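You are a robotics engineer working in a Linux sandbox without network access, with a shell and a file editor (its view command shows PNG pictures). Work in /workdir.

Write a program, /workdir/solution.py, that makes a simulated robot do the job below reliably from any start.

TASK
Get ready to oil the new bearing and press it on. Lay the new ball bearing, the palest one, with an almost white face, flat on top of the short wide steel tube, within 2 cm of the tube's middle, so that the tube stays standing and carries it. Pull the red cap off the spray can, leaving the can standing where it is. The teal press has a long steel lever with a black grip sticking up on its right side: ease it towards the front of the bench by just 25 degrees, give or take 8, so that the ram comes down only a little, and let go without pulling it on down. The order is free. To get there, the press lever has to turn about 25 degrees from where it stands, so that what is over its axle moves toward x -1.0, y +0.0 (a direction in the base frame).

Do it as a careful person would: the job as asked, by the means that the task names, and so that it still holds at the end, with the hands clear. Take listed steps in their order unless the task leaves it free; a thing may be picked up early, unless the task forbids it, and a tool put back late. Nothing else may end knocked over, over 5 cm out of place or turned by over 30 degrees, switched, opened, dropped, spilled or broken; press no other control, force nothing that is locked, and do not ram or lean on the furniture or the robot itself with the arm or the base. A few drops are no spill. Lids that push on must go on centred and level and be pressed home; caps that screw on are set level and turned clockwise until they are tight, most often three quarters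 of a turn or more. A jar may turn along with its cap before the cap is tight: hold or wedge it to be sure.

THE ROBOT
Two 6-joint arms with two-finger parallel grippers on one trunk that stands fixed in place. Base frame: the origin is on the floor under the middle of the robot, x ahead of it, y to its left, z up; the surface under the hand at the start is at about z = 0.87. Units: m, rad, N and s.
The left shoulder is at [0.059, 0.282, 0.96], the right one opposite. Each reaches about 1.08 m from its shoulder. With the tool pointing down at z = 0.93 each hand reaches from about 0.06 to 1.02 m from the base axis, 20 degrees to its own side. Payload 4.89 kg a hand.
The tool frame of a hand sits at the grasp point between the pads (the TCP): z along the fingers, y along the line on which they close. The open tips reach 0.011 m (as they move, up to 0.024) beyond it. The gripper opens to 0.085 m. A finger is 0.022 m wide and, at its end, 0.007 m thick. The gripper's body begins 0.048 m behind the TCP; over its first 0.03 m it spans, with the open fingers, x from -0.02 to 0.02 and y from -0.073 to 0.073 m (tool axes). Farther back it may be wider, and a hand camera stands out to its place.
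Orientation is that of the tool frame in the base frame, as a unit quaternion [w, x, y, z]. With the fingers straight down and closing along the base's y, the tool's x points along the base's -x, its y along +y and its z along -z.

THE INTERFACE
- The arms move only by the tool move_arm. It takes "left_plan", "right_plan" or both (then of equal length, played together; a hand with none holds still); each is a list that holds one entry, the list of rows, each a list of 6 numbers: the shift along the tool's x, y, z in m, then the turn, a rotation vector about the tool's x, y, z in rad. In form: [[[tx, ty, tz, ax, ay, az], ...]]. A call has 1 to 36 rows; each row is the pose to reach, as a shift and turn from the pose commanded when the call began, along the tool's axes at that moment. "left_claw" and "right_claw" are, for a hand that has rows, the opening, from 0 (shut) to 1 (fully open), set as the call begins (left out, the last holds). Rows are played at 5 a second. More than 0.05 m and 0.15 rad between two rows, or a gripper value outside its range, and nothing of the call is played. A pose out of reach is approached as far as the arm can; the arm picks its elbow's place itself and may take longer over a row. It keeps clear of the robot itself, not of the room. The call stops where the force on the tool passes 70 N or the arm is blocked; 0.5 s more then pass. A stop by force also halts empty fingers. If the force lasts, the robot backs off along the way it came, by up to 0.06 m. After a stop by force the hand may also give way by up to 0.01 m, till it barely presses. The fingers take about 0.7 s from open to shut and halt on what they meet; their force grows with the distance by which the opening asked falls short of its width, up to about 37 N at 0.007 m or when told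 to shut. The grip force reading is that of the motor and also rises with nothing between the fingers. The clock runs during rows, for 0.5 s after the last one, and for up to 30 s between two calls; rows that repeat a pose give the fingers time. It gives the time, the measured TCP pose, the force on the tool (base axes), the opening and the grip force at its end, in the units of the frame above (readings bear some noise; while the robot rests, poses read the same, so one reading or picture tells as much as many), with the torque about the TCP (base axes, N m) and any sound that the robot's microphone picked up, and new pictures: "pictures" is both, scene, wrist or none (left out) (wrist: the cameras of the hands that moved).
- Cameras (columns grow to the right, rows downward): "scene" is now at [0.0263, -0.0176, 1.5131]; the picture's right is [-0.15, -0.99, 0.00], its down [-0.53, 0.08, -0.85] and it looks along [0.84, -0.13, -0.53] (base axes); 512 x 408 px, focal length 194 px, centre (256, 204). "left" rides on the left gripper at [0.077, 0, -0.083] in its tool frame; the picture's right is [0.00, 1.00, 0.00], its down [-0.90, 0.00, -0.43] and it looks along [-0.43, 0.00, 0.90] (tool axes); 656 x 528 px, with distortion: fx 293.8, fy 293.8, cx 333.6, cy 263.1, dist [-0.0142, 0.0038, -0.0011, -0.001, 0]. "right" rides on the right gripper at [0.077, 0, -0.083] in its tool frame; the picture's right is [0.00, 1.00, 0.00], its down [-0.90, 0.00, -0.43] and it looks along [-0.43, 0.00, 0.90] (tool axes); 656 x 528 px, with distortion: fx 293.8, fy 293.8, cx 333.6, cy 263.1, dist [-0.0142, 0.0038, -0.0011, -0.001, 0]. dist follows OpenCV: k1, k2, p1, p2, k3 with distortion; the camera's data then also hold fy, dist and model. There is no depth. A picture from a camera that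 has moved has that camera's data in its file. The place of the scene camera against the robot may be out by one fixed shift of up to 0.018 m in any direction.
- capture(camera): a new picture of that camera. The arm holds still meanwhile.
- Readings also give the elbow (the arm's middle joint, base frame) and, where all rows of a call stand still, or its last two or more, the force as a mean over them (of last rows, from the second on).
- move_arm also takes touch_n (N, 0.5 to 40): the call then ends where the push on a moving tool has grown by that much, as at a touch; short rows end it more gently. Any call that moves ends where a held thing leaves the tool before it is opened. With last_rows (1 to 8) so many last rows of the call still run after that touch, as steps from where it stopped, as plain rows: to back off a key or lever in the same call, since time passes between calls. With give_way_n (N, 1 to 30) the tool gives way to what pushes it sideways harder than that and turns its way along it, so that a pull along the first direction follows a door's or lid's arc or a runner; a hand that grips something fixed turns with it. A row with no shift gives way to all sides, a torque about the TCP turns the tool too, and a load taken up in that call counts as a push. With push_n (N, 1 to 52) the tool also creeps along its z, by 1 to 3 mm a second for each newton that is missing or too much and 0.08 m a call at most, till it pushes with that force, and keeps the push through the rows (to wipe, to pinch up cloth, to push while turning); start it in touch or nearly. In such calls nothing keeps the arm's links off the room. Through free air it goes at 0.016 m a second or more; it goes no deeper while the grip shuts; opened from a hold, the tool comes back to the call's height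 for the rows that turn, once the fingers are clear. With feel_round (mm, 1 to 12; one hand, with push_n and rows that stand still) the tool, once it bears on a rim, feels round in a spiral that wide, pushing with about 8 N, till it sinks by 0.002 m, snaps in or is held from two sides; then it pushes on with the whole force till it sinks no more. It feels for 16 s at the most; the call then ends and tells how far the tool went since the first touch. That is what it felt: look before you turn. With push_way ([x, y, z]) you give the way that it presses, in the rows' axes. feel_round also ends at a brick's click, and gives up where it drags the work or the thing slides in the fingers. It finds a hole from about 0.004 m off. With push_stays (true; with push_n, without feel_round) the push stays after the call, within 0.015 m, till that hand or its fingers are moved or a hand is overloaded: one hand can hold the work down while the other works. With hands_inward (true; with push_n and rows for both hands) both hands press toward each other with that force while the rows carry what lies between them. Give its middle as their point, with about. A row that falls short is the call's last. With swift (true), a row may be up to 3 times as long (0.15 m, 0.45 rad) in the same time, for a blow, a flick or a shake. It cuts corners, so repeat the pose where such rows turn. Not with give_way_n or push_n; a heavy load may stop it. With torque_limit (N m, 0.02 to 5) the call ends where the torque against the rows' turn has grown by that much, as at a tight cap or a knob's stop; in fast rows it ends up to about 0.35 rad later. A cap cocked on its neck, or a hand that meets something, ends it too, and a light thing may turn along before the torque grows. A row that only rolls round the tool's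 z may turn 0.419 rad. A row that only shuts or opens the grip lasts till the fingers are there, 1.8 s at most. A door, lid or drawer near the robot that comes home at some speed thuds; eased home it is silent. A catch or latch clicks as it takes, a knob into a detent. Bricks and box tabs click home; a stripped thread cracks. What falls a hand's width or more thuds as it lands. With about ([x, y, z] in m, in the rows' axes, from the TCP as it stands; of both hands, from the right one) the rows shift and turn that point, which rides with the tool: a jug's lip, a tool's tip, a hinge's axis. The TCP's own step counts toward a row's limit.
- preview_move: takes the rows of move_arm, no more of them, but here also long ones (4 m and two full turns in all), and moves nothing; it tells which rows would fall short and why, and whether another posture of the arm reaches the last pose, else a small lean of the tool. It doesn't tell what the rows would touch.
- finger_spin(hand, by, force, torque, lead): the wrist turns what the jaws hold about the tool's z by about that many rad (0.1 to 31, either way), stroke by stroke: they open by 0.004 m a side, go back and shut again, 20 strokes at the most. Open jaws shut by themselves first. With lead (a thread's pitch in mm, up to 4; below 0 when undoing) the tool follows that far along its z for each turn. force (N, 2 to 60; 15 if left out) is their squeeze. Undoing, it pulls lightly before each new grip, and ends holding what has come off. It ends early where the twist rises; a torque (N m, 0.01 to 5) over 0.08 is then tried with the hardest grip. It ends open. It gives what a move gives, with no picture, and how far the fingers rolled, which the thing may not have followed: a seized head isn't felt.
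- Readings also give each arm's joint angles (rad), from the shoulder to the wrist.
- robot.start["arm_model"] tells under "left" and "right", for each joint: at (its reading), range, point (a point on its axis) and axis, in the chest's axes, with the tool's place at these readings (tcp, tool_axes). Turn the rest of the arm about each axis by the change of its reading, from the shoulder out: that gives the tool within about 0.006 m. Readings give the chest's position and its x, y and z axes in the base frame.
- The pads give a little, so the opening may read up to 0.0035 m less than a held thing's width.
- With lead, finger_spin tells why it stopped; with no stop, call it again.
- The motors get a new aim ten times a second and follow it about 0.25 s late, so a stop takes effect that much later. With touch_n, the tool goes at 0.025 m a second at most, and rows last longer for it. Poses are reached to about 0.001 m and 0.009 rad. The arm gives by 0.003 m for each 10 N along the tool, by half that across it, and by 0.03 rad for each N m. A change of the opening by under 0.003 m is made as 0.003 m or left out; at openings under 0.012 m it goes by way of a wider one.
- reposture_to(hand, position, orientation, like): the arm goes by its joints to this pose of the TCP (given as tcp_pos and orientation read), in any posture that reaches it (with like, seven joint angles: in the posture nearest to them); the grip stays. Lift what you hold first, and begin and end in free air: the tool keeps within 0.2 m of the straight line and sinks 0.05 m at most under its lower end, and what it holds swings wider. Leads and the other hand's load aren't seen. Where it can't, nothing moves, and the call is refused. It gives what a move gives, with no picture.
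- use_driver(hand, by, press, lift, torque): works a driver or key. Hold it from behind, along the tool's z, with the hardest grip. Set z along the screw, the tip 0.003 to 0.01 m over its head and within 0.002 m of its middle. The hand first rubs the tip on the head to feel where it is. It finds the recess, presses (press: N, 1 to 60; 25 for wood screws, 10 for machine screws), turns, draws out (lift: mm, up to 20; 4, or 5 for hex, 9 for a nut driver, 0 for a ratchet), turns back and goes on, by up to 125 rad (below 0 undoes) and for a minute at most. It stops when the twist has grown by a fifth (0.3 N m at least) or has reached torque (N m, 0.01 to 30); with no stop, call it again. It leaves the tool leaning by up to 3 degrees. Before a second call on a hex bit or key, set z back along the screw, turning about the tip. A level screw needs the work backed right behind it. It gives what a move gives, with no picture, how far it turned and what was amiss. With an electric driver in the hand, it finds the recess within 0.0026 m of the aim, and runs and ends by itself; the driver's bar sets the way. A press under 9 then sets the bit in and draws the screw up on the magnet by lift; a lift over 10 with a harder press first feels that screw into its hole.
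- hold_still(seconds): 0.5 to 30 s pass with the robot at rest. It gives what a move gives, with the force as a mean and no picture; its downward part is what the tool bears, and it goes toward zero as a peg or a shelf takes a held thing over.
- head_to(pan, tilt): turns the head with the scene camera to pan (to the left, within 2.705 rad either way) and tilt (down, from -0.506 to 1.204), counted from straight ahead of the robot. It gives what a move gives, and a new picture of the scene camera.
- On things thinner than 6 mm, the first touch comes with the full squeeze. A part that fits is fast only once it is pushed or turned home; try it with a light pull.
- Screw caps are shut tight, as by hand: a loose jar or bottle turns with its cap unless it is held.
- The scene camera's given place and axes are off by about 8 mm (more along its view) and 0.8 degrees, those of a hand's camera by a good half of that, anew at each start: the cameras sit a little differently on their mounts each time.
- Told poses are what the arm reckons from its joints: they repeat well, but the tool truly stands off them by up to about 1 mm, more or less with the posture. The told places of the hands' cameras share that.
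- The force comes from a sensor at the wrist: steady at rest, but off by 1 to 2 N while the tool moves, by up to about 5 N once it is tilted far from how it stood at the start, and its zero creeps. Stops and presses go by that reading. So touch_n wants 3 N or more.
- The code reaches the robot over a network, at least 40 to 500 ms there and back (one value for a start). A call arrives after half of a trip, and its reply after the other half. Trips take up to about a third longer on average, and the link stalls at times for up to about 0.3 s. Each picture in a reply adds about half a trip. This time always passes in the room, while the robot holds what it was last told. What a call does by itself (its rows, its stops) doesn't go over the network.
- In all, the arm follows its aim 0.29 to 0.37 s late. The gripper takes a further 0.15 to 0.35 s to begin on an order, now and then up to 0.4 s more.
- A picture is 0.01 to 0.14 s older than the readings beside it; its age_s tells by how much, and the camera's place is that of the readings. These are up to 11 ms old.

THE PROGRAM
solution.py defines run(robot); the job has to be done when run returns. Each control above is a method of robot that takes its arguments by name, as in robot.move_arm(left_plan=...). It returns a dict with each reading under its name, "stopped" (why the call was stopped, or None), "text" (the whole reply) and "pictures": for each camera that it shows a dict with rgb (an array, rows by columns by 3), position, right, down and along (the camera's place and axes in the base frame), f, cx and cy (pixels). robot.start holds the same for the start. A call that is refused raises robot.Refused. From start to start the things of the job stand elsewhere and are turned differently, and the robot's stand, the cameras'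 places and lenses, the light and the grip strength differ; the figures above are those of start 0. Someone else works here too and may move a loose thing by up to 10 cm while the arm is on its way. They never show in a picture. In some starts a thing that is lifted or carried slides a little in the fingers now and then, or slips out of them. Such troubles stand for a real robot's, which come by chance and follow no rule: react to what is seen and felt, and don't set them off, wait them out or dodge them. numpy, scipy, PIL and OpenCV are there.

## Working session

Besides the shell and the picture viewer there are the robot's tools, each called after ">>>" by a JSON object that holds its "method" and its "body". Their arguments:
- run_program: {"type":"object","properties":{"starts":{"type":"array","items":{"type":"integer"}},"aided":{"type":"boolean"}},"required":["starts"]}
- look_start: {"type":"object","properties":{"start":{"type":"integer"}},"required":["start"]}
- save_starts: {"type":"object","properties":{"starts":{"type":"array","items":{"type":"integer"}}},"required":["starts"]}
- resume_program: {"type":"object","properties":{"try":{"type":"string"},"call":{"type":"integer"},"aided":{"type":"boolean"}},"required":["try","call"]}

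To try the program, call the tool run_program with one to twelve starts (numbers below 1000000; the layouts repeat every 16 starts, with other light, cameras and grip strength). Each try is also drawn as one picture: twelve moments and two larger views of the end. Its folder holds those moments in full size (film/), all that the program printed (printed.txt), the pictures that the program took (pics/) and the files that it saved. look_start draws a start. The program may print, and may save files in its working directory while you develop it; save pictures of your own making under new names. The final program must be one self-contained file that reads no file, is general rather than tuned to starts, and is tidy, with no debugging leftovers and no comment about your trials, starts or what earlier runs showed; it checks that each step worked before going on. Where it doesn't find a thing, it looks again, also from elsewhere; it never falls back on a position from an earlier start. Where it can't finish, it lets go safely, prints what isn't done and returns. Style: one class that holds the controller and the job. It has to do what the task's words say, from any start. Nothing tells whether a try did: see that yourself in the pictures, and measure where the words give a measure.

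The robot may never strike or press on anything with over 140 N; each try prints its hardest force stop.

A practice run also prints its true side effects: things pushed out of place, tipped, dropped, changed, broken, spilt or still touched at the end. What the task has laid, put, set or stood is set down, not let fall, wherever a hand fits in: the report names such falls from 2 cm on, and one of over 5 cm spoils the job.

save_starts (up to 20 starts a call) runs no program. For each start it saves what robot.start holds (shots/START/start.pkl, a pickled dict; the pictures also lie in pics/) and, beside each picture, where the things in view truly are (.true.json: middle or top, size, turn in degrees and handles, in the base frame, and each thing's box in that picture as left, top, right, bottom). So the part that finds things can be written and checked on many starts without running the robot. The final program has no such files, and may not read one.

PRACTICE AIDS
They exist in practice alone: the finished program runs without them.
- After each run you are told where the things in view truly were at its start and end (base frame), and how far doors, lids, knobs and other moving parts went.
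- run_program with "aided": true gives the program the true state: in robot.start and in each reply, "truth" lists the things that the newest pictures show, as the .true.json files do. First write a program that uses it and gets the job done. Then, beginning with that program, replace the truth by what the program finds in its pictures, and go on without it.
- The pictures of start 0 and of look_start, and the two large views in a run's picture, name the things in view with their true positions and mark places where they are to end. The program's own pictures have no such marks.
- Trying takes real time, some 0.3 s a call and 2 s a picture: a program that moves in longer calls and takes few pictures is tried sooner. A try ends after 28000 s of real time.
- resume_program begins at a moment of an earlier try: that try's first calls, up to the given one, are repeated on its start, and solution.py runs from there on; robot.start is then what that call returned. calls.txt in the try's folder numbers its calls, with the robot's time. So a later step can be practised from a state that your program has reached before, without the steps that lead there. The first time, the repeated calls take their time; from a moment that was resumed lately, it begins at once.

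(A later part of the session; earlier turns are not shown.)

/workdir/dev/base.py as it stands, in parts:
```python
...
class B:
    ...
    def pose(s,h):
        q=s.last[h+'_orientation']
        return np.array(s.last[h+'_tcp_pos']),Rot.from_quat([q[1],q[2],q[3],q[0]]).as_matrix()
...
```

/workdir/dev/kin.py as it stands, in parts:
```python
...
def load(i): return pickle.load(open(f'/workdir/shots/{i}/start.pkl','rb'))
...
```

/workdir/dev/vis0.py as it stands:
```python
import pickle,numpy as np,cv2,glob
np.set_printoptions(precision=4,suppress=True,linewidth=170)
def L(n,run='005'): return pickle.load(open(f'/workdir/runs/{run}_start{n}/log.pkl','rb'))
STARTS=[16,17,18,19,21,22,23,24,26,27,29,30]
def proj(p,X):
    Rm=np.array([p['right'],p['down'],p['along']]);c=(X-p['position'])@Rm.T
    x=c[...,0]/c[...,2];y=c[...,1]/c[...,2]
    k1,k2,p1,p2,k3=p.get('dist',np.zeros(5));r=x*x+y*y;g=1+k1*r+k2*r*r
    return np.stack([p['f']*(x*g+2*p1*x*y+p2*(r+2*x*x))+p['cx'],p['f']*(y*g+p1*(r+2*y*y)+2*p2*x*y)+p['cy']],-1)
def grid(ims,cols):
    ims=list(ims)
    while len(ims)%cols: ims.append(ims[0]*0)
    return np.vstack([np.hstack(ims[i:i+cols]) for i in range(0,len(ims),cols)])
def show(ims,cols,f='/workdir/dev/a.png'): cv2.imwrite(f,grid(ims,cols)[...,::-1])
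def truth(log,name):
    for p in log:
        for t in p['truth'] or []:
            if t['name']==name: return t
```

View /workdir/start0/pics/000_scene.png

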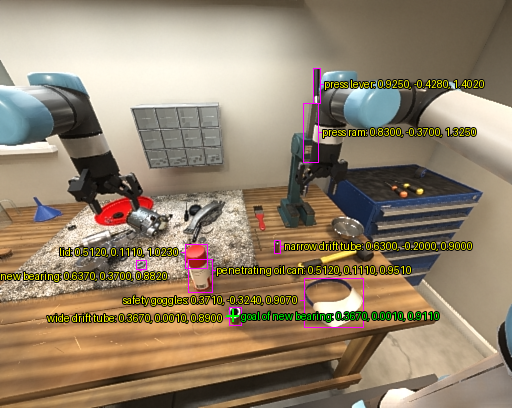

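```bash
cd /workdir/dev && cat v1.py v2.py v3.py mont.py; python -c "
from vis0 import *
log=L(16)
print([(p['cam'],p['tag']) for p in log])
print({k:v for k,v in log[4].items() if k not in('rgb','truth')})
show([p['rgb'] for p in log if p['cam']!='scene'][:12],3)
"; python -c "
import cv2
a=cv2.imread('/workdir/dev/a.png');cv2.imwrite('/workdir/dev/a.png',cv2.resize(a,None,fx=.75,fy=.75,interpolation=cv2.INTER_AREA))"
```

```text
from cal0 import *
C=pickle.load(open('cal.pkl','rb'))
rows=[]
for n in STARTS:
    log=L(n);b=np.array(truth(log,'new bearing')['centre']);tb=np.array(truth(log,'wide drift tube')['centre'])
    V=[fixed(p,C[n,'left']) for p in log if p['cam']=='left' and p['tag'] in('start','cal','hover')]
    for c in(b,b+[.051,.087,0]):
        for p in V[:6 if c is b else 5]: rows.append(ortho(p,c,.025,.888,.0005)[0])
    V=[fixed(p,C[n,'right']) for p in log if p['cam']=='right' and p['tag'] in('start','cal','survey','tube')]
    for p in V: rows.append(ortho(p,tb,.025,.91,.0005)[0])
    rows.append(ortho(V[1],truth(log,'narrow drift tube')['centre'],.025,.93,.0005)[0])
rows=[r[:100,:100] for r in rows]
show(rows,18)
from cal0 import *
C=pickle.load(open('cal.pkl','rb'))
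rr=np.arange(0,.0221,.0005);an=np.linspace(0,2*np.pi,90,endpoint=False)
def polar(p,c):
    X=np.array(c)+rr[:,None,None]*np.stack([np.cos(an),np.sin(an),0*an],-1)
    return cv2.remap(p['rgb'].astype(np.float32),proj(p,X).astype(np.float32),None,cv2.INTER_LINEAR)
def best(p,c):
    o=[]
    for dx in np.arange(-.002,.0021,.00025):
        for dy in np.arange(-.002,.0021,.00025):
            P=polar(p,np.array(c)+[dx,dy,0])[8:34];o.append((P.mean(1).var(0).sum()/P.reshape(-1,3).var(0).sum(),dx,dy))
    s,dx,dy=max(o);return polar(p,np.array(c)+[dx,dy,0]).mean(1),s,dx,dy
W=600;img=np.full((3*300,3*W,3),255,np.uint8);acc={}
for n in STARTS:
    log=L(n);b=np.array(truth(log,'new bearing')['centre']);b[2]=.888;tb=np.array(truth(log,'wide drift tube')['centre']);tb[2]=.91
    V=[fixed(p,C[n,'left']) for p in log if p['cam']=='left' and p['tag'] in('start','cal','hover')]
    U=[fixed(p,C[n,'right']) for p in log if p['cam']=='right' and p['tag'] in('cal','tube')]
    ob=b+[.051,.087,0]
    line=''
    for p in V[:5]:
        a,o=best(p,b)[0][21:29].mean(0),best(p,ob)[0][21:29].mean(0);line+=' %.2f/%.3f'%(a.mean()/o.mean(),np.log(a[1]/a[2])-np.log(o[1]/o[2]))
    for k,(p,c) in enumerate([(V[0],b),(V[4],b),(V[5],b),(V[0],ob),(V[4],ob),(V[2],ob),(U[2],tb),(U[3],tb),(U[0],tb)]):
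        pr,s,dx,dy=best(p,c)
        if k in(2,7): line+='  | %.2f %.1f %.1f'%(s,dx*1e3,dy*1e3)
        acc.setdefault(k,[]).append(pr[:,2]/pr[:34,2].max())
        pts=np.c_[(k%3)*W+rr*26000,(k//3)*300+290-pr[:,2]].astype(np.int32);cv2.polylines(img,[pts],False,(0,0,200))
    print(n,line)
for k in range(9):
    for r in range(0,23,2): cv2.putText(img,str(r),((k%3)*W+r*26,(k//3)*300+298),0,.4,(0,0,0))
show([img],1)
for k in(1,2,4,7): print(k,np.median(acc[k],0).round(2).tolist())
from cal0 import *
import kin
pics=[(i,kin.load(i)['pictures']['scene']) for i in range(16)]+[(n,[p for p in L(n) if p['cam']=='scene'][0]) for n in STARTS]
import json
out=[]
for i,p in pics:
    tr=[t for c in('scene','left','right') for t in json.load(open(f'/workdir/shots/{i%16}/pics/000_{c}.true.json'))['things'] if t['name']=='press lever'][0]
    f=cv2.GaussianBlur(p['rgb'].astype(np.float32),(0,0),1)
    pale=f[f.min(2)>.6*f.max(2)];pale=pale[pale.mean(1)>60]
    w=np.median(pale/pale.mean(1)[:,None],0);f=f/w
    r,g,b=f.transpose(2,0,1)
    m=((g-r)>.2*g+2)&(abs(b-g)<.7*(g-r))&(g<130)
    m=cv2.morphologyEx(m.astype(np.uint8),cv2.MORPH_OPEN,np.ones((2,2),np.uint8));m=cv2.morphologyEx(m,cv2.MORPH_CLOSE,np.ones((7,7),np.uint8))
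    k,lab,st,_=cv2.connectedComponentsWithStats(m);o=[]
    for j in range(1,k):
        if st[j,4]<100: continue
        v,u=np.nonzero(lab==j);lo=v>v.max()-8
        d=p['along']+p['right']*(u[lo].mean()-p['cx'])/p['f']+p['down']*(v.max()-p['cy'])/p['f']
        X=p['position']+d*(.87-p['position'][2])/d[2]
        o.append((int(st[j,4]),(X-tr['pivot'])[:2].round(3).tolist()))
    print(i,w.round(2),sorted(o)[::-1])
    im=p['rgb'].copy();im[m>0]=(255,0,255);out.append(cv2.resize(im,(256,204)))
show(out,7)
import sys,cv2,numpy as np
out=sys.argv[1];cols=int(sys.argv[2]);sc=float(sys.argv[3])
ims=[]
for f in sys.argv[4:]:
    im=cv2.resize(cv2.imread(f),(int(656*sc),int(528*sc)),interpolation=cv2.INTER_AREA)
    cv2.putText(im,'/'.join(f.split('/')[-3:]).replace('pics/','')[:-4],(3,14),0,.45,(0,255,0),1);ims.append(im)
while len(ims)%cols: ims.append(ims[0]*0)
cv2.imwrite(out,np.vstack([np.hstack(ims[i:i+cols]) for i in range(0,len(ims),cols)]))
[('left', 'start'), ('right', 'start'), ('scene', 'start'), ('left', 'cal'), ('right', 'cal'), ('left', 'cal'), ('right', 'cal'), ('left', 'cal'), ('right', 'cal'), ('left', 'hover'), ('right', 'survey'), ('left', 'hover'), ('right', 'can'), ('right', 'tube'), ('right', 'lever'), ('scene', ''), ('right', 'lever'), ('left', 'hand'), ('left', 'hand'), ('left', 'hand')]
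{'position': array([ 0.4091, -0.1979,  1.2438]), 'right': array([-0.8177,  0.5756, -0.0031]), 'down': array([0.4796, 0.6845, 0.5491]), 'along': array([ 0.3181,  0.4475, -0.8358]), 'f': 293.8, 'cx': 333.6, 'cy': 263.1, 'fy': 293.8, 'dist': array([-0.0142,  0.0038, -0.0011, -0.001 ,  0.    ]), 'model': 'radial', 'age_s': 0.128, 'cam': 'right', 'tag': 'cal', 'tool': (array([ 0.4598, -0.1256,  1.1716]), array([[-0.569 , -0.8183,  0.0813],
       [-0.8107,  0.5747,  0.112 ],
       [-0.1383, -0.0022, -0.9904]]))}
```

View /workdir/dev/a.png

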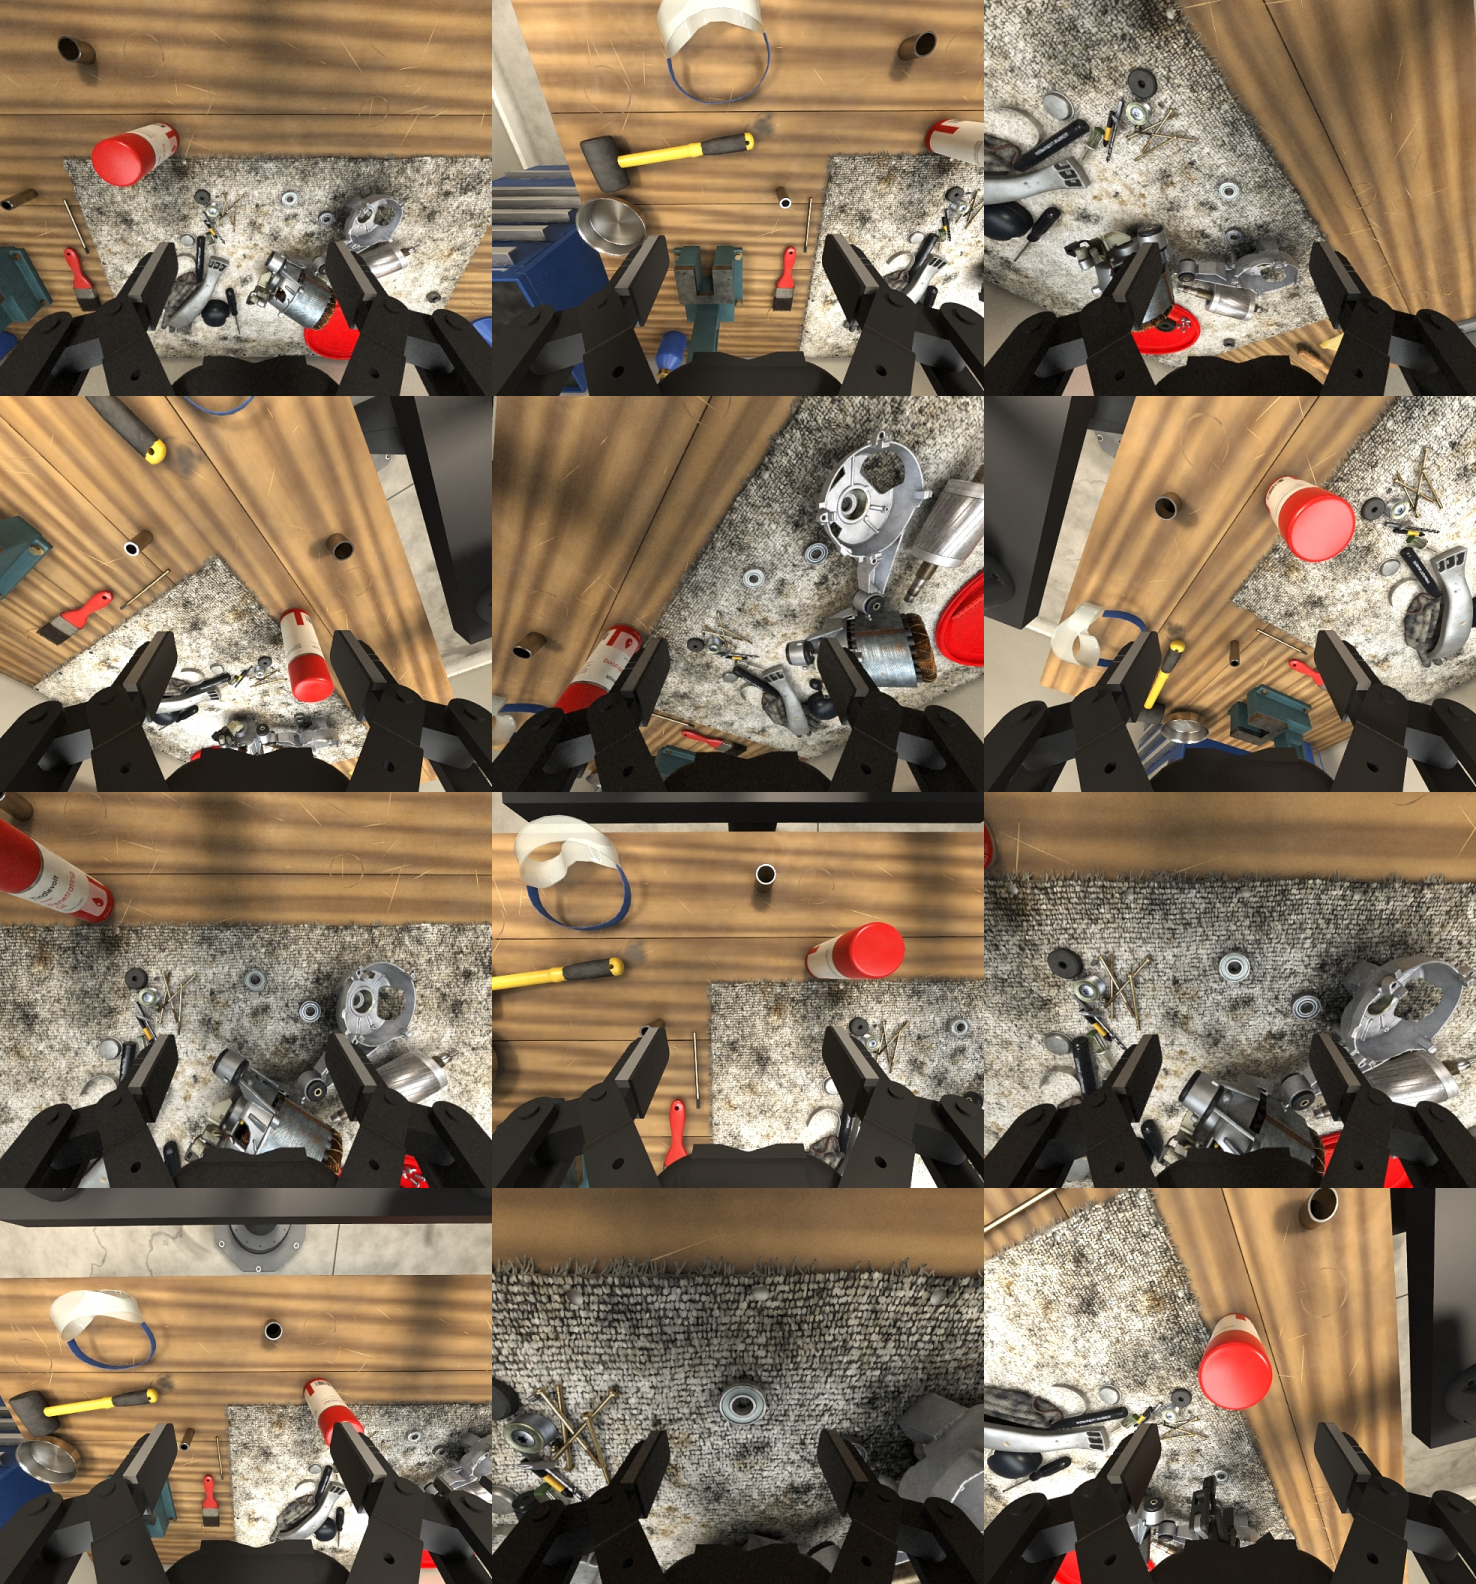

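```bash
mkdir -p /workdir/src && cd /workdir/src && cat > 00_head.py <<'EOF'
"""Eases the press lever, pulls the cap off the spray can and lays the new bearing on the wide tube."""
from types import SimpleNamespace

import cv2
import numpy as np
from scipy.optimize import least_squares
from scipy.spatial.transform import Rotation

HANDS = ("left", "right")
UP = np.array([0.0, 0.0, 1.0])

# The hand, in its tool frame (m).
FULL_GAP = 0.085
CAMERA = np.array([0.077, 0.0, -0.083])
SIGHT = np.array([-0.33, 0.0, 0.944])  # line of sight that passes well clear of the fingers
HAND_BALLS = np.array([  # x, y, z and radius of balls that cover the hand behind its fingers
    [0, 0.054, -0.048, 0.025], [0, -0.054, -0.048, 0.025], [0, 0.054, -0.078, 0.025],
    [0, -0.054, -0.078, 0.025], [0, 0.018, -0.072, 0.028], [0, -0.018, -0.072, 0.028],
    [0.082, 0, -0.1, 0.025], [0.05, 0, -0.1, 0.02], [-0.04, 0, -0.1, 0.023],
    [0, 0, -0.125, 0.042], [0, 0, -0.17, 0.042], [0, 0, -0.22, 0.042], [0, 0, -0.27, 0.042]])
SIDEWAYS_POSTURE = (0.2, 0.3, 0.0, 2.0, 2.2, 0.45, -1.6)  # left arm, fingers pointing to the right

# Sizes of the parts (m).
CLOTH = 0.007
BEARING_RADIUS, BEARING_HEIGHT = 0.0175, 0.011
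TUBE_RADIUS, TUBE_HEIGHT = 0.017, 0.04
CAN_RADIUS, CAN_HEIGHT, CAP_HEIGHT, NOZZLE_HEIGHT = 0.033, 0.176, 0.046, 0.163
GRIP_RADIUS, GRIP_LENGTH, GRIP_HEIGHT, LEVER_LENGTH = 0.013, 0.1, 0.63, 0.252
LEVER_TURN = np.radians(25)

# Round things seen from above: radii (mm) and the brightness there.
BEARING_FACE = ((6.5, 8.5, 10, 11, 14, 15, 16.3, 17.5, 19), (0.3, 1, 0.75, 0.9, 0.9, 0.63, 0.88, 0.58, 0.45))
TUBE_MOUTH = ((12.7, 14.5, 16.2, 17.8, 21), (0, 1, 1, 0.6, 0.6))


class BenchJob:
    """The controller of the two arms, their cameras and the three steps of the job."""

    def __init__(self, robot):
        self.robot = robot
        self.reading = robot.start
        self.bench = 0.87
        self.mount = {camera: np.zeros(6) for camera in (*HANDS, "scene")}
        self.carrying = dict.fromkeys(HANDS, False)

EOF
cat > 20_cams.py <<'EOF'
    # ------------------------------------------------------------------ cameras

    def view(self, camera, picture):
        """A picture with all that is needed to measure in it."""
        view = SimpleNamespace(
            camera=camera, rgb=np.asarray(picture["rgb"]), f=picture["f"],
            middle=np.array([picture["cx"], picture["cy"]]), dist=np.array(picture.get("dist", np.zeros(5)), float),
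            told_at=np.array(picture["position"], float),
            told_axes=np.array([picture[k] for k in ("right", "down", "along")], float))
        if camera in HANDS:
            view.tool, view.gap, view.loaded = self.pose(camera), self.gap(camera), self.carrying[camera]
        return self.mounted(view)

    def look(self, camera):
        return self.view(camera, self.robot.capture(camera=camera)["pictures"][camera])

    def mounted(self, view):
        """Sets the camera's true place in a view and marks the pixels that its own hand leaves free."""
        error = self.mount[view.camera]
        view.at = view.told_at + error[:3] @ view.told_axes
        view.axes = Rotation.from_rotvec(error[3:]).as_matrix() @ view.told_axes
        view.free = np.ones(view.rgb.shape[:2], np.uint8)
        if view.camera in HANDS:
            pad = view.gap / 2
            slices = ((0.014, pad - 0.004, pad + 0.016, 0.027), (0.022, pad - 0.012, pad + 0.04, -0.03),
                      (0.022, 0.01, 0.08, -0.07))
            parts = [[(a * x, side * y, z) for x, *ys, z in slices for y in ys for a in (1, -1)] for side in (1, -1)]
            parts.append([(x, y, z) for x in (-0.024, 0.024) for y in (-0.05, 0.05) for z in (-0.046, -0.07)])
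            if view.loaded:
                parts.append([(x, y, z) for x in (-pad - 0.003, pad + 0.003) for y in (-pad, pad) for z in (0.01, 0.028)])
            position, axes = view.tool
            for part in parts:
                outline = self.project(view, position + np.array(part) @ axes.T)
                cv2.fillConvexPoly(view.free, cv2.convexHull(outline.astype(np.int32)), 0)
        return view

    @staticmethod
    def project(view, points):
        """Pixels of points; those far outside the field of view land far outside the picture."""
        local = (points - view.at) @ view.axes.T
        depth = np.maximum(local[..., 2], 1e-4)
        x, y = np.clip(local[..., 0] / depth, -5, 5), np.clip(local[..., 1] / depth, -5, 5)
        k1, k2, p1, p2, _ = view.dist
        r2 = np.minimum(x * x + y * y, 4)
        gain = 1 + k1 * r2 + k2 * r2 * r2
        bent = np.stack([x * gain + 2 * p1 * x * y + p2 * (r2 + 2 * x * x),
                         y * gain + 2 * p2 * x * y + p1 * (r2 + 2 * y * y)], -1)
        return view.f * bent + view.middle

    @staticmethod
    def rays(view, pixels):
        plane = cv2.undistortPoints(((np.reshape(pixels, (-1, 1, 2)) - view.middle) / view.f), np.eye(3), view.dist)
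        rays = np.c_[plane[:, 0], np.ones(len(plane))] @ view.axes
        return rays / np.linalg.norm(rays, axis=1, keepdims=True)

    @staticmethod
    def meet(origins, rays):
        """The point nearest to all rays, and its greatest distance from one of them."""
        across = [np.eye(3) - np.outer(ray, ray) / (ray @ ray) for ray in rays]
        point = np.linalg.lstsq(sum(across), sum(a @ o for a, o in zip(across, origins)), rcond=None)[0]
        return point, max(np.linalg.norm(a @ (point - o)) for a, o in zip(across, origins))

    @staticmethod
    def grid(centre, half, z, step):
        ticks = np.arange(-round(half / step), round(half / step) + 1) * step
        return np.stack(np.broadcast_arrays(centre[0] + ticks[:, None], centre[1] + ticks[None, :], z), -1)

    def sample(self, view, points, image=None):
        """What a view (or an image made from it) shows at a 2-D array of points, and which of them it sees."""
        pixels = self.project(view, points).astype(np.float32)
        values = cv2.remap(np.float32(view.rgb if image is None else image), pixels, None, cv2.INTER_LINEAR)
        return values, cv2.remap(view.free, pixels, None, cv2.INTER_NEAREST) > 0

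    @staticmethod
    def summit(scores, i, j):
        """The peak of a score map at cell i, j to a fraction of a cell."""
        def shift(before, here, after):
            return (after - before) / max(2 * (2 * here - before - after), 1e-9)
        if not (0 < i < len(scores) - 1 and 0 < j < scores.shape[1] - 1):
            return np.array([i, j], float)
        return np.array([i + shift(*scores[i - 1:i + 2, j]), j + shift(*scores[i, j - 1:j + 2])])

    def shared_spots(self, views, centre):
        """Spots of the bench that two views both show: the views' numbers and the spot as each places it."""
        step, patch, reach = 0.0012, 10, 14
        points = self.grid(centre, 0.3, self.bench + CLOTH, step)
        plans = []
        for view in views:
            colour, seen = self.sample(view, points)
            grey = cv2.GaussianBlur(colour.mean(2), (0, 0), 1)
            grain = grey - cv2.GaussianBlur(grey, (0, 0), 8)
            grain /= np.sqrt(cv2.GaussianBlur(grain * grain, (0, 0), 12)) + 3
            inner = cv2.erode(np.uint8(seen), np.ones((25, 25), np.uint8))
            inner[:patch + reach] = inner[-patch - reach:] = inner[:, :patch + reach] = inner[:, -patch - reach:] = 0
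            plans.append((grain, inner))
        spots = []
        for a, (grain, inner) in enumerate(plans):
            for b, (other, other_inner) in enumerate(plans[:a]):
                corners = cv2.goodFeaturesToTrack(grain, 300, 0.1, 10, mask=inner & other_inner, blockSize=9)
                for j, i in [] if corners is None else corners[:, 0].astype(int):
                    wide = patch + reach
                    scores = cv2.matchTemplate(other[i - wide:i + wide + 1, j - wide:j + wide + 1],
                                               grain[i - patch:i + patch + 1, j - patch:j + patch + 1],
                                               cv2.TM_CCOEFF_NORMED)
                    _, best, _, (n, m) = cv2.minMaxLoc(scores)
                    shift = self.summit(scores, m, n) - reach
                    scores[max(m - 3, 0):m + 4, max(n - 3, 0):n + 4] = 0
                    if best > max(0.7, scores.max() + 0.15) and np.abs(shift).max() < reach:
                        spots.append((a, b, points[i, j], points[i, j] + step * np.r_[shift, 0]))
        return spots

    def calibrate(self, views, centre):
        """Finds how a hand's camera sits on its mount; gives the heights of the bare wood that it saw."""
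        spots = self.shared_spots(views, centre)
        if len(spots) < 60:
            raise RuntimeError("too little of the bench is seen to set up the cameras")
        first, second, here, there = map(np.array, zip(*spots))
        told_at, told_axes = np.array([v.told_at for v in views]), np.array([v.told_axes for v in views])

        def in_camera(numbers, points):
            local = np.array([views[n].axes @ (point - views[n].at) for n, point in zip(numbers, points)])
            return local / np.linalg.norm(local, axis=1, keepdims=True)
        local_a, local_b = in_camera(first, here), in_camera(second, there)

        def rays(error):
            at, axes = told_at + error[:3] @ told_axes, Rotation.from_rotvec(error[3:]).as_matrix() @ told_axes
            a, b = np.einsum("ni,nij->nj", local_a, axes[first]), np.einsum("ni,nij->nj", local_b, axes[second])
            return at[first], at[second] - at[first], a, b, np.cross(a, b)

        def misses(error):
            _, base, _, _, normal = rays(error)
            gaps = (base * normal).sum(1) / np.linalg.norm(normal, axis=1)
            return np.r_[gaps / 0.0004, error[:3] / 0.00125, error[3:] / 0.002]

        error = np.zeros(6)
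        for loss in ("soft_l1", "cauchy"):
            error = least_squares(misses, error, loss=loss, x_scale=0.005).x
        self.mount[views[0].camera] = error
        for view in views:
            self.mounted(view)
        origin, base, a, b, normal = rays(error)
        points = origin + a * ((np.cross(base, b) * normal).sum(1) / (normal * normal).sum(1))[:, None]
        return points

EOF
cd ../dev && cat > off.py <<'EOF'
import sys,glob,types,pickle,time,json
import numpy as np,cv2
from scipy.spatial.transform import Rotation as Rot
np.set_printoptions(precision=4,suppress=True,linewidth=170)
src=''.join(open(f).read() for f in sorted(glob.glob('/workdir/src/*.py')))
S=types.ModuleType('S');exec(compile(src,'sol','exec'),S.__dict__)
from vis0 import L,STARTS,show,truth,grid
class Fake:
    Refused=ValueError
    def __init__(s,n=0): s.start=pickle.load(open(f'/workdir/shots/{n%16}/start.pkl','rb'))
def job(n=0): return S.BenchJob(Fake(n))
def mk(J,p,gap=.085,loaded=False):
    if p['cam']!='scene':
        J.pose=lambda h:p['tool'];J.gap=lambda h:gap;J.carrying[p['cam']]=loaded
    return J.view(p['cam'],p)
def ready(n):
    J=job(n);C=pickle.load(open('/workdir/dev/cal.pkl','rb'))
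    for h in('left','right'): J.mount[h]=C[n,h]
    log=L(n);V=[mk(J,p) for p in log]
    for v,p in zip(V,log): v.tag=p['tag']
    return J,V,log
def sel(V,cam,*tags): return [v for v in V if v.camera==cam and v.tag in tags]
EOF
cat > t1.py <<'EOF'
from off import *
C=pickle.load(open('cal.pkl','rb'))
for n in STARTS:
    J=job(n);log=L(n)
    for h,c in(('left',(.62,.36)),('right',(.6,0))):
        V=[mk(J,p) for p in log if p['cam']==h and p['tag'] in('start','cal')]
        t=time.time();X=J.calibrate(V,c)
        col=np.array([J.sample(v,X[None],cv2.blur(v.rgb,(9,9)))[0][0] for v in V]);ok=np.array([J.sample(v,X[None])[1][0] for v in V])
        col=(col*ok[...,None]).sum(0);w=(col[:,2]<.62*col[:,0])&(col[:,1]>.55*col[:,0])
        print(n,h,len(X),((J.mount[h]-C[n,h])*1000).round(1),np.percentile(X[:,2],[25,50,75]),w.sum(),np.percentile(X[w,2],[25,50,75]) if w.any() else '',round(time.time()-t,1))
EOF
python t1.py
```

```text
16 left 1299 [ 0.1  0.  -0.2 -0.   0.2  0.2] [0.8768 0.8772 0.8776] 4 [0.8706 0.8773 0.8836] 0.5
16 right 786 [ 0.1  0.1 -0.1 -0.3  0.4 -0.1] [0.8781 0.8785 0.8789] 28 [0.8739 0.8772 0.878 ] 0.4
17 left 1284 [-0.1 -0.1  0.1  0.2 -0.3  0.1] [0.8766 0.877  0.8775] 2 [0.8705 0.8707 0.871 ] 0.5
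17 right 1009 [-0.  -0.1  0.   0.1 -0.  -0.1] [0.8768 0.8773 0.8778] 29 [0.8739 0.8763 0.889 ] 0.4
18 left 1216 [ 0.  -0.  -0.1  0.2  0.1  0.3] [0.8768 0.8775 0.8782] 4 [0.8697 0.8699 0.8702] 0.5
18 right 1139 [ 0.1 -0.1 -0.   0.2  0.2 -0.1] [0.8766 0.877  0.8775] 6 [0.8717 0.8746 0.8794] 0.4
19 left 1373 [-0.   0.   0.  -0.2 -0.1 -0.3] [0.8774 0.8777 0.8781] 3 [0.8713 0.8715 0.8777] 0.5
19 right 917 [ 0.  -0.2 -0.   0.4 -0.  -0. ] [0.8769 0.8773 0.8777] 14 [0.8768 0.8774 0.8922] 0.4
21 left 1255 [-0.  -0.  -0.   0.1 -0.   0.2] [0.8764 0.8768 0.8772] 2 [0.8701 0.8703 0.8706] 0.5
21 right 1101 [-0.  -0.2  0.   0.4 -0.2  0.1] [0.876  0.8765 0.8769] 24 [0.8723 0.8741 0.8763] 0.4
22 left 1235 [ 0.1 -0.1 -0.1  0.3  0.1  0.7] [0.8766 0.877  0.8776] 4 [0.8706 0.8707 0.8708] 0.5
22 right 863 [ 0.  -0.1 -0.   0.1  0.1  0. ] [0.8764 0.8768 0.8771] 5 [0.872  0.8987 0.9202] 0.4
23 left 1190 [-0.1  0.1  0.  -0.2 -0.2 -0.5] [0.877  0.8776 0.8783] 2 [0.8738 0.8773 0.8808] 0.5
23 right 1147 [-0.  -0.   0.1 -0.  -0.  -0. ] [0.8763 0.8768 0.8773] 16 [0.8743 0.875  0.883 ] 0.4
24 left 1330 [ 0.1 -0.  -0.1  0.   0.2  0.2] [0.8762 0.8768 0.8774] 4 [0.8693 0.8698 0.8707] 0.5
24 right 1059 [ 0.   0.1 -0.1 -0.1  0.1 -0. ] [0.8778 0.8782 0.879 ] 33 [0.8762 0.8781 0.8904] 0.4
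26 left 1214 [ 0.1 -0.1  0.   0.1  0.2  0.3] [0.8771 0.8776 0.8783] 6 [0.8769 0.877  0.8773] 0.5
26 right 1068 [-0.1 -0.1  0.1  0.1 -0.1  0. ] [0.877  0.8775 0.8779] 45 [0.8759 0.8769 0.8776] 0.4
27 left 1399 [ 0.  -0.1 -0.1  0.2 -0.   0.2] [0.8774 0.8777 0.878 ] 2 [0.8708 0.8709 0.871 ] 0.5
27 right 1025 [-0.1  0.   0.1 -0.1 -0.1  0.1] [0.8759 0.8763 0.8766] 21 [0.8747 0.8754 0.8906] 0.4
29 left 1209 [-0.1  0.1 -0.1 -0.2 -0.1 -0.4] [0.8776 0.8782 0.8788] 2 [0.872  0.872  0.8721] 0.5
29 right 993 [-0.   0.1 -0.  -0.2 -0.1 -0. ] [0.8769 0.8774 0.8779] 26 [0.8757 0.8769 0.8783] 0.4
30 left 1135 [-0.   0.1 -0.  -0.1 -0.  -0.2] [0.877  0.8774 0.8778] 3 [0.8704 0.8705 0.8789] 0.5
30 right 1174 [-0.1 -0.1  0.1  0.2 -0.3  0.1] [0.8773 0.8778 0.8784] 13 [0.8709 0.8718 0.877 ] 0.4
```

```bash
cd /workdir/src && python - <<'EOF'
s=open('20_cams.py').read()
s=s.replace('''gives the heights of the bare wood that it saw."""''','''gives the height of the cloth that it saw."""''')
s=s.replace('''        origin, base, a, b, normal = rays(error)
        points = origin + a * ((np.cross(base, b) * normal).sum(1) / (normal * normal).sum(1))[:, None]
        return points
''','''        origin, base, a, b, normal = rays(error)
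        return np.median(origin[:, 2] + a[:, 2] * (np.cross(base, b) * normal).sum(1) / (normal * normal).sum(1))
''')
open('20_cams.py','w').write(s)
EOF
cat > 30_rings.py <<'EOF'
    # ------------------------------------------------------------------ finding round things

    def ring_scores(self, view, points, pattern):
        """How well a round pattern fits about each point of a level grid; NaN where it is hidden."""
        step = 1000 * (points[1, 0, 0] - points[0, 0, 0])
        ticks = np.arange(-int(pattern[0][-1] / step), int(pattern[0][-1] / step) + 1) * step
        radius = np.hypot(*np.meshgrid(ticks, ticks))
        disc = np.float32(radius <= pattern[0][-1])
        model = np.float32(np.interp(radius, *pattern)) * disc
        blue, seen = self.sample(view, points, np.sqrt(view.rgb[..., 2] + 4.0))
        seen = np.float32(seen)

        def total(image, kernel):
            return cv2.filter2D(image, -1, kernel / disc.sum(), borderType=cv2.BORDER_CONSTANT)
        share = np.maximum(total(seen, disc), 1e-3)
        mean, model_mean = total(blue * seen, disc) / share, total(seen, model) / share
        spread = total(blue * blue * seen, disc) / share - mean ** 2
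        model_spread = total(seen, model * model) / share - model_mean ** 2
        joint = total(blue * seen, model) / share - mean * model_mean
        scores = joint / np.sqrt((np.maximum(spread, 0) + 0.2) * np.maximum(model_spread, 1e-3))
        return np.where(share > 0.75, scores, np.nan)

    def ring_near(self, view, guess, pattern, reach):
        """The best fit of a round pattern within reach of a guess and at its height: score and centre."""
        step = 0.0005
        points = self.grid(guess, reach + pattern[0][-1] / 1000 + step, guess[2], step)
        scores = np.nan_to_num(self.ring_scores(view, points, pattern), nan=-1)
        near = np.linalg.norm(points - guess, axis=2) <= reach
        i, j = np.unravel_index(np.where(near, scores, -2).argmax(), scores.shape)
        return scores[i, j], points[0, 0] + step * np.r_[np.clip(self.summit(scores, i, j), (i - 1, j - 1), (i + 1, j + 1)), 0]

    def rings(self, views, centre, half, z, pattern):
        """Round things with their tops near height z that several views agree on, the best first."""
        points = self.grid(centre, half, z, 0.001)
        maps = [self.ring_scores(view, points, pattern) for view in views]
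        slack = np.ones((7, 7), np.uint8)
        votes = np.sort([cv2.dilate(np.nan_to_num(scores), slack) for scores in maps], 0)[-3:].mean(0)
        votes = cv2.GaussianBlur(votes, (0, 0), 1.5)
        found = []
        for _ in range(8):
            i, j = np.unravel_index(votes.argmax(), votes.shape)
            cv2.circle(votes, (int(j), int(i)), 20, -1, -1)
            fits = [(view, *self.ring_near(view, points[i, j], pattern, 0.006))
                    for view, scores in zip(views, maps) if not np.isnan(scores[i, j])]
            fits = sorted(fits, key=lambda fit: -fit[1])
            good = [fit for fit in fits if fit[1] > 0.4]
            if len(good) < 2:
                continue
            top, miss = self.meet([view.at for view, _, _ in good], [spot - view.at for view, _, spot in good])
            found.append(SimpleNamespace(top=top, score=np.mean([score for _, score, _ in fits[:3]]), miss=miss, all=[round(float(f[1]),2) for f in fits]))
        return sorted(found, key=lambda ring: -ring.score)

    def profile(self, view, top, radii):
        """Mean brightness on circles (mm) about a point, and the share of its variation that is the same all round."""
        turn = np.linspace(0, 2 * np.pi, 72, endpoint=False)
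        circle = np.stack([np.cos(turn), np.sin(turn), 0 * turn], -1)
        colour, seen = self.sample(view, top + np.asarray(radii)[:, None, None] / 1000 * circle)
        grey = colour.mean(2)
        return grey.mean(1), grey.mean(1).var() / (grey.var() + 1), seen.mean()

EOF
cd ../dev && cat > t2.py <<'EOF'
from off import *
for n in STARTS:
    J,V,log=ready(n)
    b=np.array(truth(log,'new bearing')['centre']);b[2]=.888;tb=np.array(truth(log,'wide drift tube')['centre']);tb[2]=.91
    W=sel(V,'left','start','cal');t=time.time()
    F=J.rings(W,(.6,.36),.25,.885,S.BEARING_FACE)
    print(n,'B',round(time.time()-t,1))
    for f in F[:4]:
        sym=[J.profile(v,f.top,np.arange(4,17,.5)) for v in W]
        print('   ',((f.top-b)*1000).round(1),round(f.score,2),round(f.miss*1000,1),f.all,[round(float(s[1]),2) for s in sym if s[2]>.9])
EOF
python t2.py
```

```text
16 B 0.7
    [-0.6 -1.  -0.3] 0.87 0.2 [0.87, 0.87, 0.86, 0.81] [0.92, 0.9, 0.91, 0.9]
    [50.7 87.1 -0.7] 0.73 0.1 [0.83, 0.76, 0.6] [0.41, 0.86]
    [131.  -74.1 -10.7] 0.47 0.1 [0.5, 0.48, 0.43, 0.16] [0.5, 0.43, 0.35, 0.04]
    [ 196.  -115.7   -9.1] 0.46 0.0 [0.56, 0.52, 0.3] [0.66, 0.66, 0.09]
17 B 0.8
    [-0.3  1.2 -0.5] 0.84 0.4 [0.88, 0.85, 0.8, 0.71] [0.94, 0.8, 0.85, 0.91]
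    [51.3 88.4 -0.4] 0.77 0.4 [0.85, 0.78, 0.68, 0.52] [0.77, 0.31, 0.85, 0.54]
    [ 197.6 -114.   -13.2] 0.52 0.1 [0.56, 0.5, 0.5] [0.69, 0.48, 0.53]
    [131.1 -71.7 -12.9] 0.41 0.3 [0.47, 0.4, 0.36, 0.27] [0.38, 0.31, 0.14, 0.2]
18 B 0.7
    [-0.9  1.  -0.7] 0.86 0.5 [0.87, 0.86, 0.85, 0.77] [0.95, 0.92, 0.93, 0.94]
    [50.3 88.1 -0.4] 0.81 0.2 [0.89, 0.78, 0.76, 0.47] [0.71, 0.23, 0.95, 0.74]
    [ 195.1 -114.1  -10.3] 0.56 0.2 [0.6, 0.54, 0.53, 0.1] [0.81, 0.71, 0.05, 0.71]
    [127.  -72.9  -6.8] 0.43 0.3 [0.46, 0.46, 0.36, 0.31] [0.46, 0.44, 0.02, 0.17]
19 B 0.7
    [ 1.2 -0.6  0.2] 0.86 0.5 [0.88, 0.88, 0.83, 0.74] [0.92, 0.81, 0.93, 0.91]
    [52.1 87.8 -0.2] 0.71 0.1 [0.75, 0.73, 0.65, 0.53] [0.63, 0.34, 0.91, 0.63]
    [ 199.6 -114.2  -10.2] 0.54 0.3 [0.55, 0.53, 0.53, 0.35] [0.68, 0.59, 0.1, 0.61]
    [133.4 -73.  -11.2] 0.48 1.4 [0.49, 0.47, 0.46, 0.2] [0.47, 0.45, 0.05, 0.43]
21 B 0.7
    [-0.3  0.6 -1.3] 0.88 0.7 [0.89, 0.88, 0.87, 0.74] [0.97, 0.93, 0.91, 0.93]
    [51.  88.  -0.9] 0.82 0.2 [0.87, 0.81, 0.77, 0.48] [0.77, 0.26, 0.95, 0.7]
    [128.3 -73.1  -9.2] 0.45 0.4 [0.49, 0.47, 0.38, 0.29] [0.55, 0.46, 0.05, 0.11]
    [ 197.  -114.5  -12.5] 0.43 0.2 [0.58, 0.56, 0.16] [0.79, 0.74, 0.03]
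22 B 0.6
    [-0.4 -1.4 -0.7] 0.87 0.3 [0.88, 0.88, 0.83, 0.78] [0.98, 0.96, 0.94, 0.9]
    [51.2 86.1 -0.9] 0.79 0.1 [0.86, 0.83, 0.68] [0.55, 0.89]
    [ 194.8 -116.8  -10.1] 0.47 0.1 [0.58, 0.56, 0.29] [0.77, 0.68, 0.14]
    [130.8 -75.  -12.2] 0.47 0.4 [0.49, 0.49, 0.44, 0.12] [0.54, 0.39, 0.47, 0.01]
23 B 0.7
    [-1.   0.5 -0.4] 0.87 0.7 [0.88, 0.87, 0.86, 0.74] [0.96, 0.96, 0.92, 0.94]
    [50.1 88.7 -0.3] 0.81 0.4 [0.87, 0.79, 0.78, 0.51] [0.77, 0.3, 0.95, 0.69]
    [132.4 -72.2 -13.4] 0.45 0.3 [0.51, 0.49, 0.36, 0.29] [0.54, 0.52, 0.1, 0.24]
    [  -8.7 -142.2  -11.7] 0.44 0.7 [0.46, 0.46, 0.41] [0.49, 0.32, 0.51]
24 B 0.7
    [ 1.2 -0.5 -1.1] 0.89 0.6 [0.9, 0.88, 0.87, 0.75] [0.97, 0.94, 0.96, 0.9]
    [52. 87. -1.] 0.75 0.2 [0.82, 0.76, 0.67, 0.48] [0.65, 0.28, 0.9, 0.56]
    [ 198.2 -114.7  -10.7] 0.57 0.6 [0.59, 0.56, 0.56, 0.56] [0.73, 0.67, 0.63]
    [132.  -73.7 -10.9] 0.48 0.5 [0.51, 0.47, 0.46, 0.23] [0.51, 0.54, 0.06, 0.43]
26 B 0.7
    [-0.7 -1.8 -0.5] 0.86 0.6 [0.86, 0.85, 0.85, 0.77] [0.96, 0.92, 0.93, 0.95]
    [50.4 86.  -0.7] 0.8 0.2 [0.89, 0.77, 0.75, 0.5] [0.69, 0.27, 0.95, 0.74]
    [129.3 -75.5  -8.5] 0.43 0.2 [0.47, 0.44, 0.38, 0.37] [0.46, 0.48, 0.1, 0.19]
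    [ 194.3 -116.5   -7.6] 0.42 0.3 [0.54, 0.53, 0.2] [0.8, 0.69, 0.01]
27 B 0.7
    [-0.3  0.7 -0.2] 0.87 0.6 [0.9, 0.87, 0.85, 0.73] [0.96, 0.88, 0.94, 0.92]
    [50.8 88.7 -0.4] 0.73 0.2 [0.86, 0.71, 0.63, 0.44] [0.57, 0.22, 0.94, 0.44]
    [ 196.9 -114.2   -9. ] 0.55 1.1 [0.56, 0.56, 0.54, 0.41] [0.8, 0.73, 0.31, 0.7]
    [131.3 -72.8 -10.8] 0.49 0.1 [0.5, 0.49, 0.46, 0.17] [0.59, 0.52, 0.03, 0.41]
29 B 0.7
    [0.4 0.9 0.2] 0.86 0.8 [0.86, 0.86, 0.85, 0.72] [0.96, 0.93, 0.89, 0.93]
    [51.6 88.8  0.6] 0.81 0.4 [0.87, 0.82, 0.74, 0.56] [0.83, 0.36, 0.94, 0.65]
    [134.8 -71.7 -15.8] 0.44 0.2 [0.49, 0.48, 0.35, 0.3] [0.61, 0.56, 0.05, 0.23]
    [ 197.9 -113.7  -10.2] 0.43 0.2 [0.56, 0.54, 0.19] [0.78, 0.7, 0.11]
30 B 0.7
    [ 1.   0.4 -0.6] 0.88 0.5 [0.9, 0.89, 0.84, 0.73] [0.95, 0.92, 0.84, 0.91]
    [52.2 88.  -0.2] 0.78 0.2 [0.84, 0.84, 0.65, 0.57] [0.83, 0.48, 0.92, 0.63]
    [ 34.6 160.6  -2.9] 0.47 0.1 [0.58, 0.5, 0.34, 0.13] [0.05, 0.01, 0.75, 0.46]
    [ 197.  -114.4   -9. ] 0.44 0.1 [0.56, 0.53, 0.23] [0.7, 0.63, 0.46]
```

```bash
cd /workdir/dev && cat > t3.py <<'EOF'
from off import *
for n in STARTS:
    J,V,log=ready(n)
    b=np.array(truth(log,'new bearing')['centre']);b[2]=.888;tb=np.array(truth(log,'wide drift tube')['centre']);tb[2]=.91
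    W=sel(V,'right','start','cal','survey');t=time.time()
    F=J.rings(W,(.42,-.04),.3,.91,S.TUBE_MOUTH)
    print(n,'T',round(time.time()-t,1),end=' ')
    for f in F[:3]:
        print('  ',((f.top-tb)*1000).round(0),round(f.score,2),round(f.miss*1000,1),f.all if f is F[0] else '',end='')
    v=sel(V,'right','tube')[0];s,p=J.ring_near(v,tb,S.TUBE_MOUTH,.02);print(' near',round(s,2),((p-tb)*1000).round(1))
    W=sel(V,'left','start','cal','hover');o=[]
    for c in(b,b+[.051,.087,0]):
        l=[]
        for v in W:
            s,p=J.ring_near(v,c,S.BEARING_FACE,.004);pr,sym,seen=J.profile(v,p,np.arange(11.5,14.1,.5))
            l.append('%3.0f/%.2f'%(pr.mean(),s) if seen>.9 else '   -    ')
        o.append(' '.join(l))
    print('      ',o[0],' | ',o[1])
EOF
python t3.py
```

```text
16 T 1.4    [ 0. -2.  1.] 0.92 0.3 [0.96, 0.91, 0.87, 0.84, 0.83]   [128.  76.   9.] 0.44 4.0    [144.  79.  68.] 0.43 0.2  near 0.94 [ 0.3 -2.   0. ]
       228/0.87 218/0.87 207/0.89 155/0.82 204/0.90 153/0.80  |     -     118/0.60 168/0.76    -        -        -    
17 T 1.3    [-1.  1.  1.] 0.93 0.2 [0.94, 0.93, 0.92, 0.9]   [ 61. 122.   4.] 0.55 5.2    [282. -92. -15.] 0.5 4.5  near 0.94 [-0.2  1.1  0. ]
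       206/0.88 176/0.82 186/0.86 177/0.71 189/0.84 164/0.77  |  146/0.85  85/0.52 165/0.78 124/0.68    -        -    
18 T 0.9    [-1. -1.  0.] 0.93 0.3 [0.95, 0.92, 0.92, 0.24, 0.21]   [  47. -107.   -9.] 0.56 4.6    [170. 108. -36.] 0.5 0.0  near 0.94 [-0.2 -0.9  0. ]
       199/0.86 181/0.87 181/0.86 141/0.78 187/0.89 145/0.83  |  144/0.76 101/0.47 174/0.88 131/0.78    -        -    
19 T 1.1    [ 1. -1.  1.] 0.92 0.2 [0.93, 0.92, 0.91, 0.88]   [ 301. -143.  -33.] 0.52 0.7    [335. -10. -20.] 0.51 0.3  near 0.94 [ 0.8 -0.7  0. ]
       195/0.88 176/0.84 202/0.89 180/0.74 197/0.89 153/0.77  |  132/0.73  83/0.53 175/0.75 134/0.66    -        -    
21 T 1.0    [-1.  1.  0.] 0.93 0.3 [0.94, 0.93, 0.93, 0.91, 0.91]   [-146.   -8.   -7.] 0.49 0.0    [ 87. 137. -30.] 0.47 0.4  near 0.93 [-0.4  0.8  0. ]
       212/0.88 221/0.89 213/0.89 164/0.74 216/0.90 177/0.83  |  158/0.81 125/0.48 188/0.87 155/0.77    -        -    
22 T 1.0    [-0. -1.  1.] 0.94 0.2 [0.95, 0.94, 0.94, 0.93, 0.93]   [158. -59. -19.] 0.47 2.5    [-30. 199.  -6.] 0.47 4.3  near 0.93 [ 0.6 -0.8  0. ]
       255/0.83 252/0.89 248/0.88 185/0.78 246/0.90 243/0.85  |     -     182/0.69 205/0.82    -        -        -    
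23 T 1.0    [-0. -1.  1.] 0.87 0.3 [0.91, 0.88, 0.83, 0.83]   [162.   2.  -9.] 0.51 4.4    [ 321. -107.  -28.] 0.46 1.7  near 0.93 [-0.3 -1.5  0. ]
       221/0.87 242/0.88 205/0.88 173/0.75 218/0.90 198/0.85  |  166/0.78 140/0.51 177/0.87 158/0.79    -        -    
24 T 1.0    [1. 1. 1.] 0.93 0.4 [0.94, 0.93, 0.93, 0.89, 0.86]   [ 111. -108.  -30.] 0.52 0.5    [-102.  -29.    7.] 0.49 0.4  near 0.9 [1.3 0.5 0. ]
       253/0.87 250/0.88 253/0.91 227/0.75 253/0.89 219/0.85  |  197/0.76 136/0.48 211/0.82 172/0.67    -        -    
26 T 0.9    [ 0. -0.  1.] 0.9 0.4 [0.91, 0.91, 0.88, 0.7]   [212. 174. -31.] 0.51 0.4    [ 261. -154.   -1.] 0.5 6.1  near 0.93 [0.1 0.5 0. ]
       174/0.86 153/0.86 185/0.87 129/0.77 163/0.89 132/0.80  |  124/0.75  85/0.50 174/0.88 122/0.77    -        -    
27 T 0.9    [-1. -0.  0.] 0.93 0.2 [0.94, 0.94, 0.93, 0.91, 0.89]   [163. -71. -15.] 0.54 4.3    [204.  67. -24.] 0.45 0.6  near 0.92 [-0.7 -0.4  0. ]
       233/0.87 217/0.86 233/0.91 161/0.73 234/0.92 188/0.85  |  157/0.71 110/0.44 194/0.86 135/0.63    -        -    
29 T 1.0    [-1.  1.  1.] 0.91 0.3 [0.91, 0.91, 0.9, 0.89, 0.87]   [ 79.  93. -23.] 0.47 0.2    [208. -36. -37.] 0.46 0.6  near 0.92 [-0.5  0.7  0. ]
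       203/0.85 189/0.87 180/0.86 147/0.73 186/0.87 166/0.82  |  155/0.82 122/0.56 167/0.88 137/0.75    -        -    
30 T 1.0    [-0.  1.  1.] 0.9 0.4 [0.91, 0.91, 0.89, 0.86]   [-13.  52.  -3.] 0.51 0.7    [ 78. 255. -27.] 0.5 0.3  near 0.91 [0.5 0.4 0. ]
       190/0.89 184/0.90 166/0.84 136/0.73 175/0.89 141/0.82  |  148/0.84 128/0.66 165/0.84  88/0.57    -        -    
```

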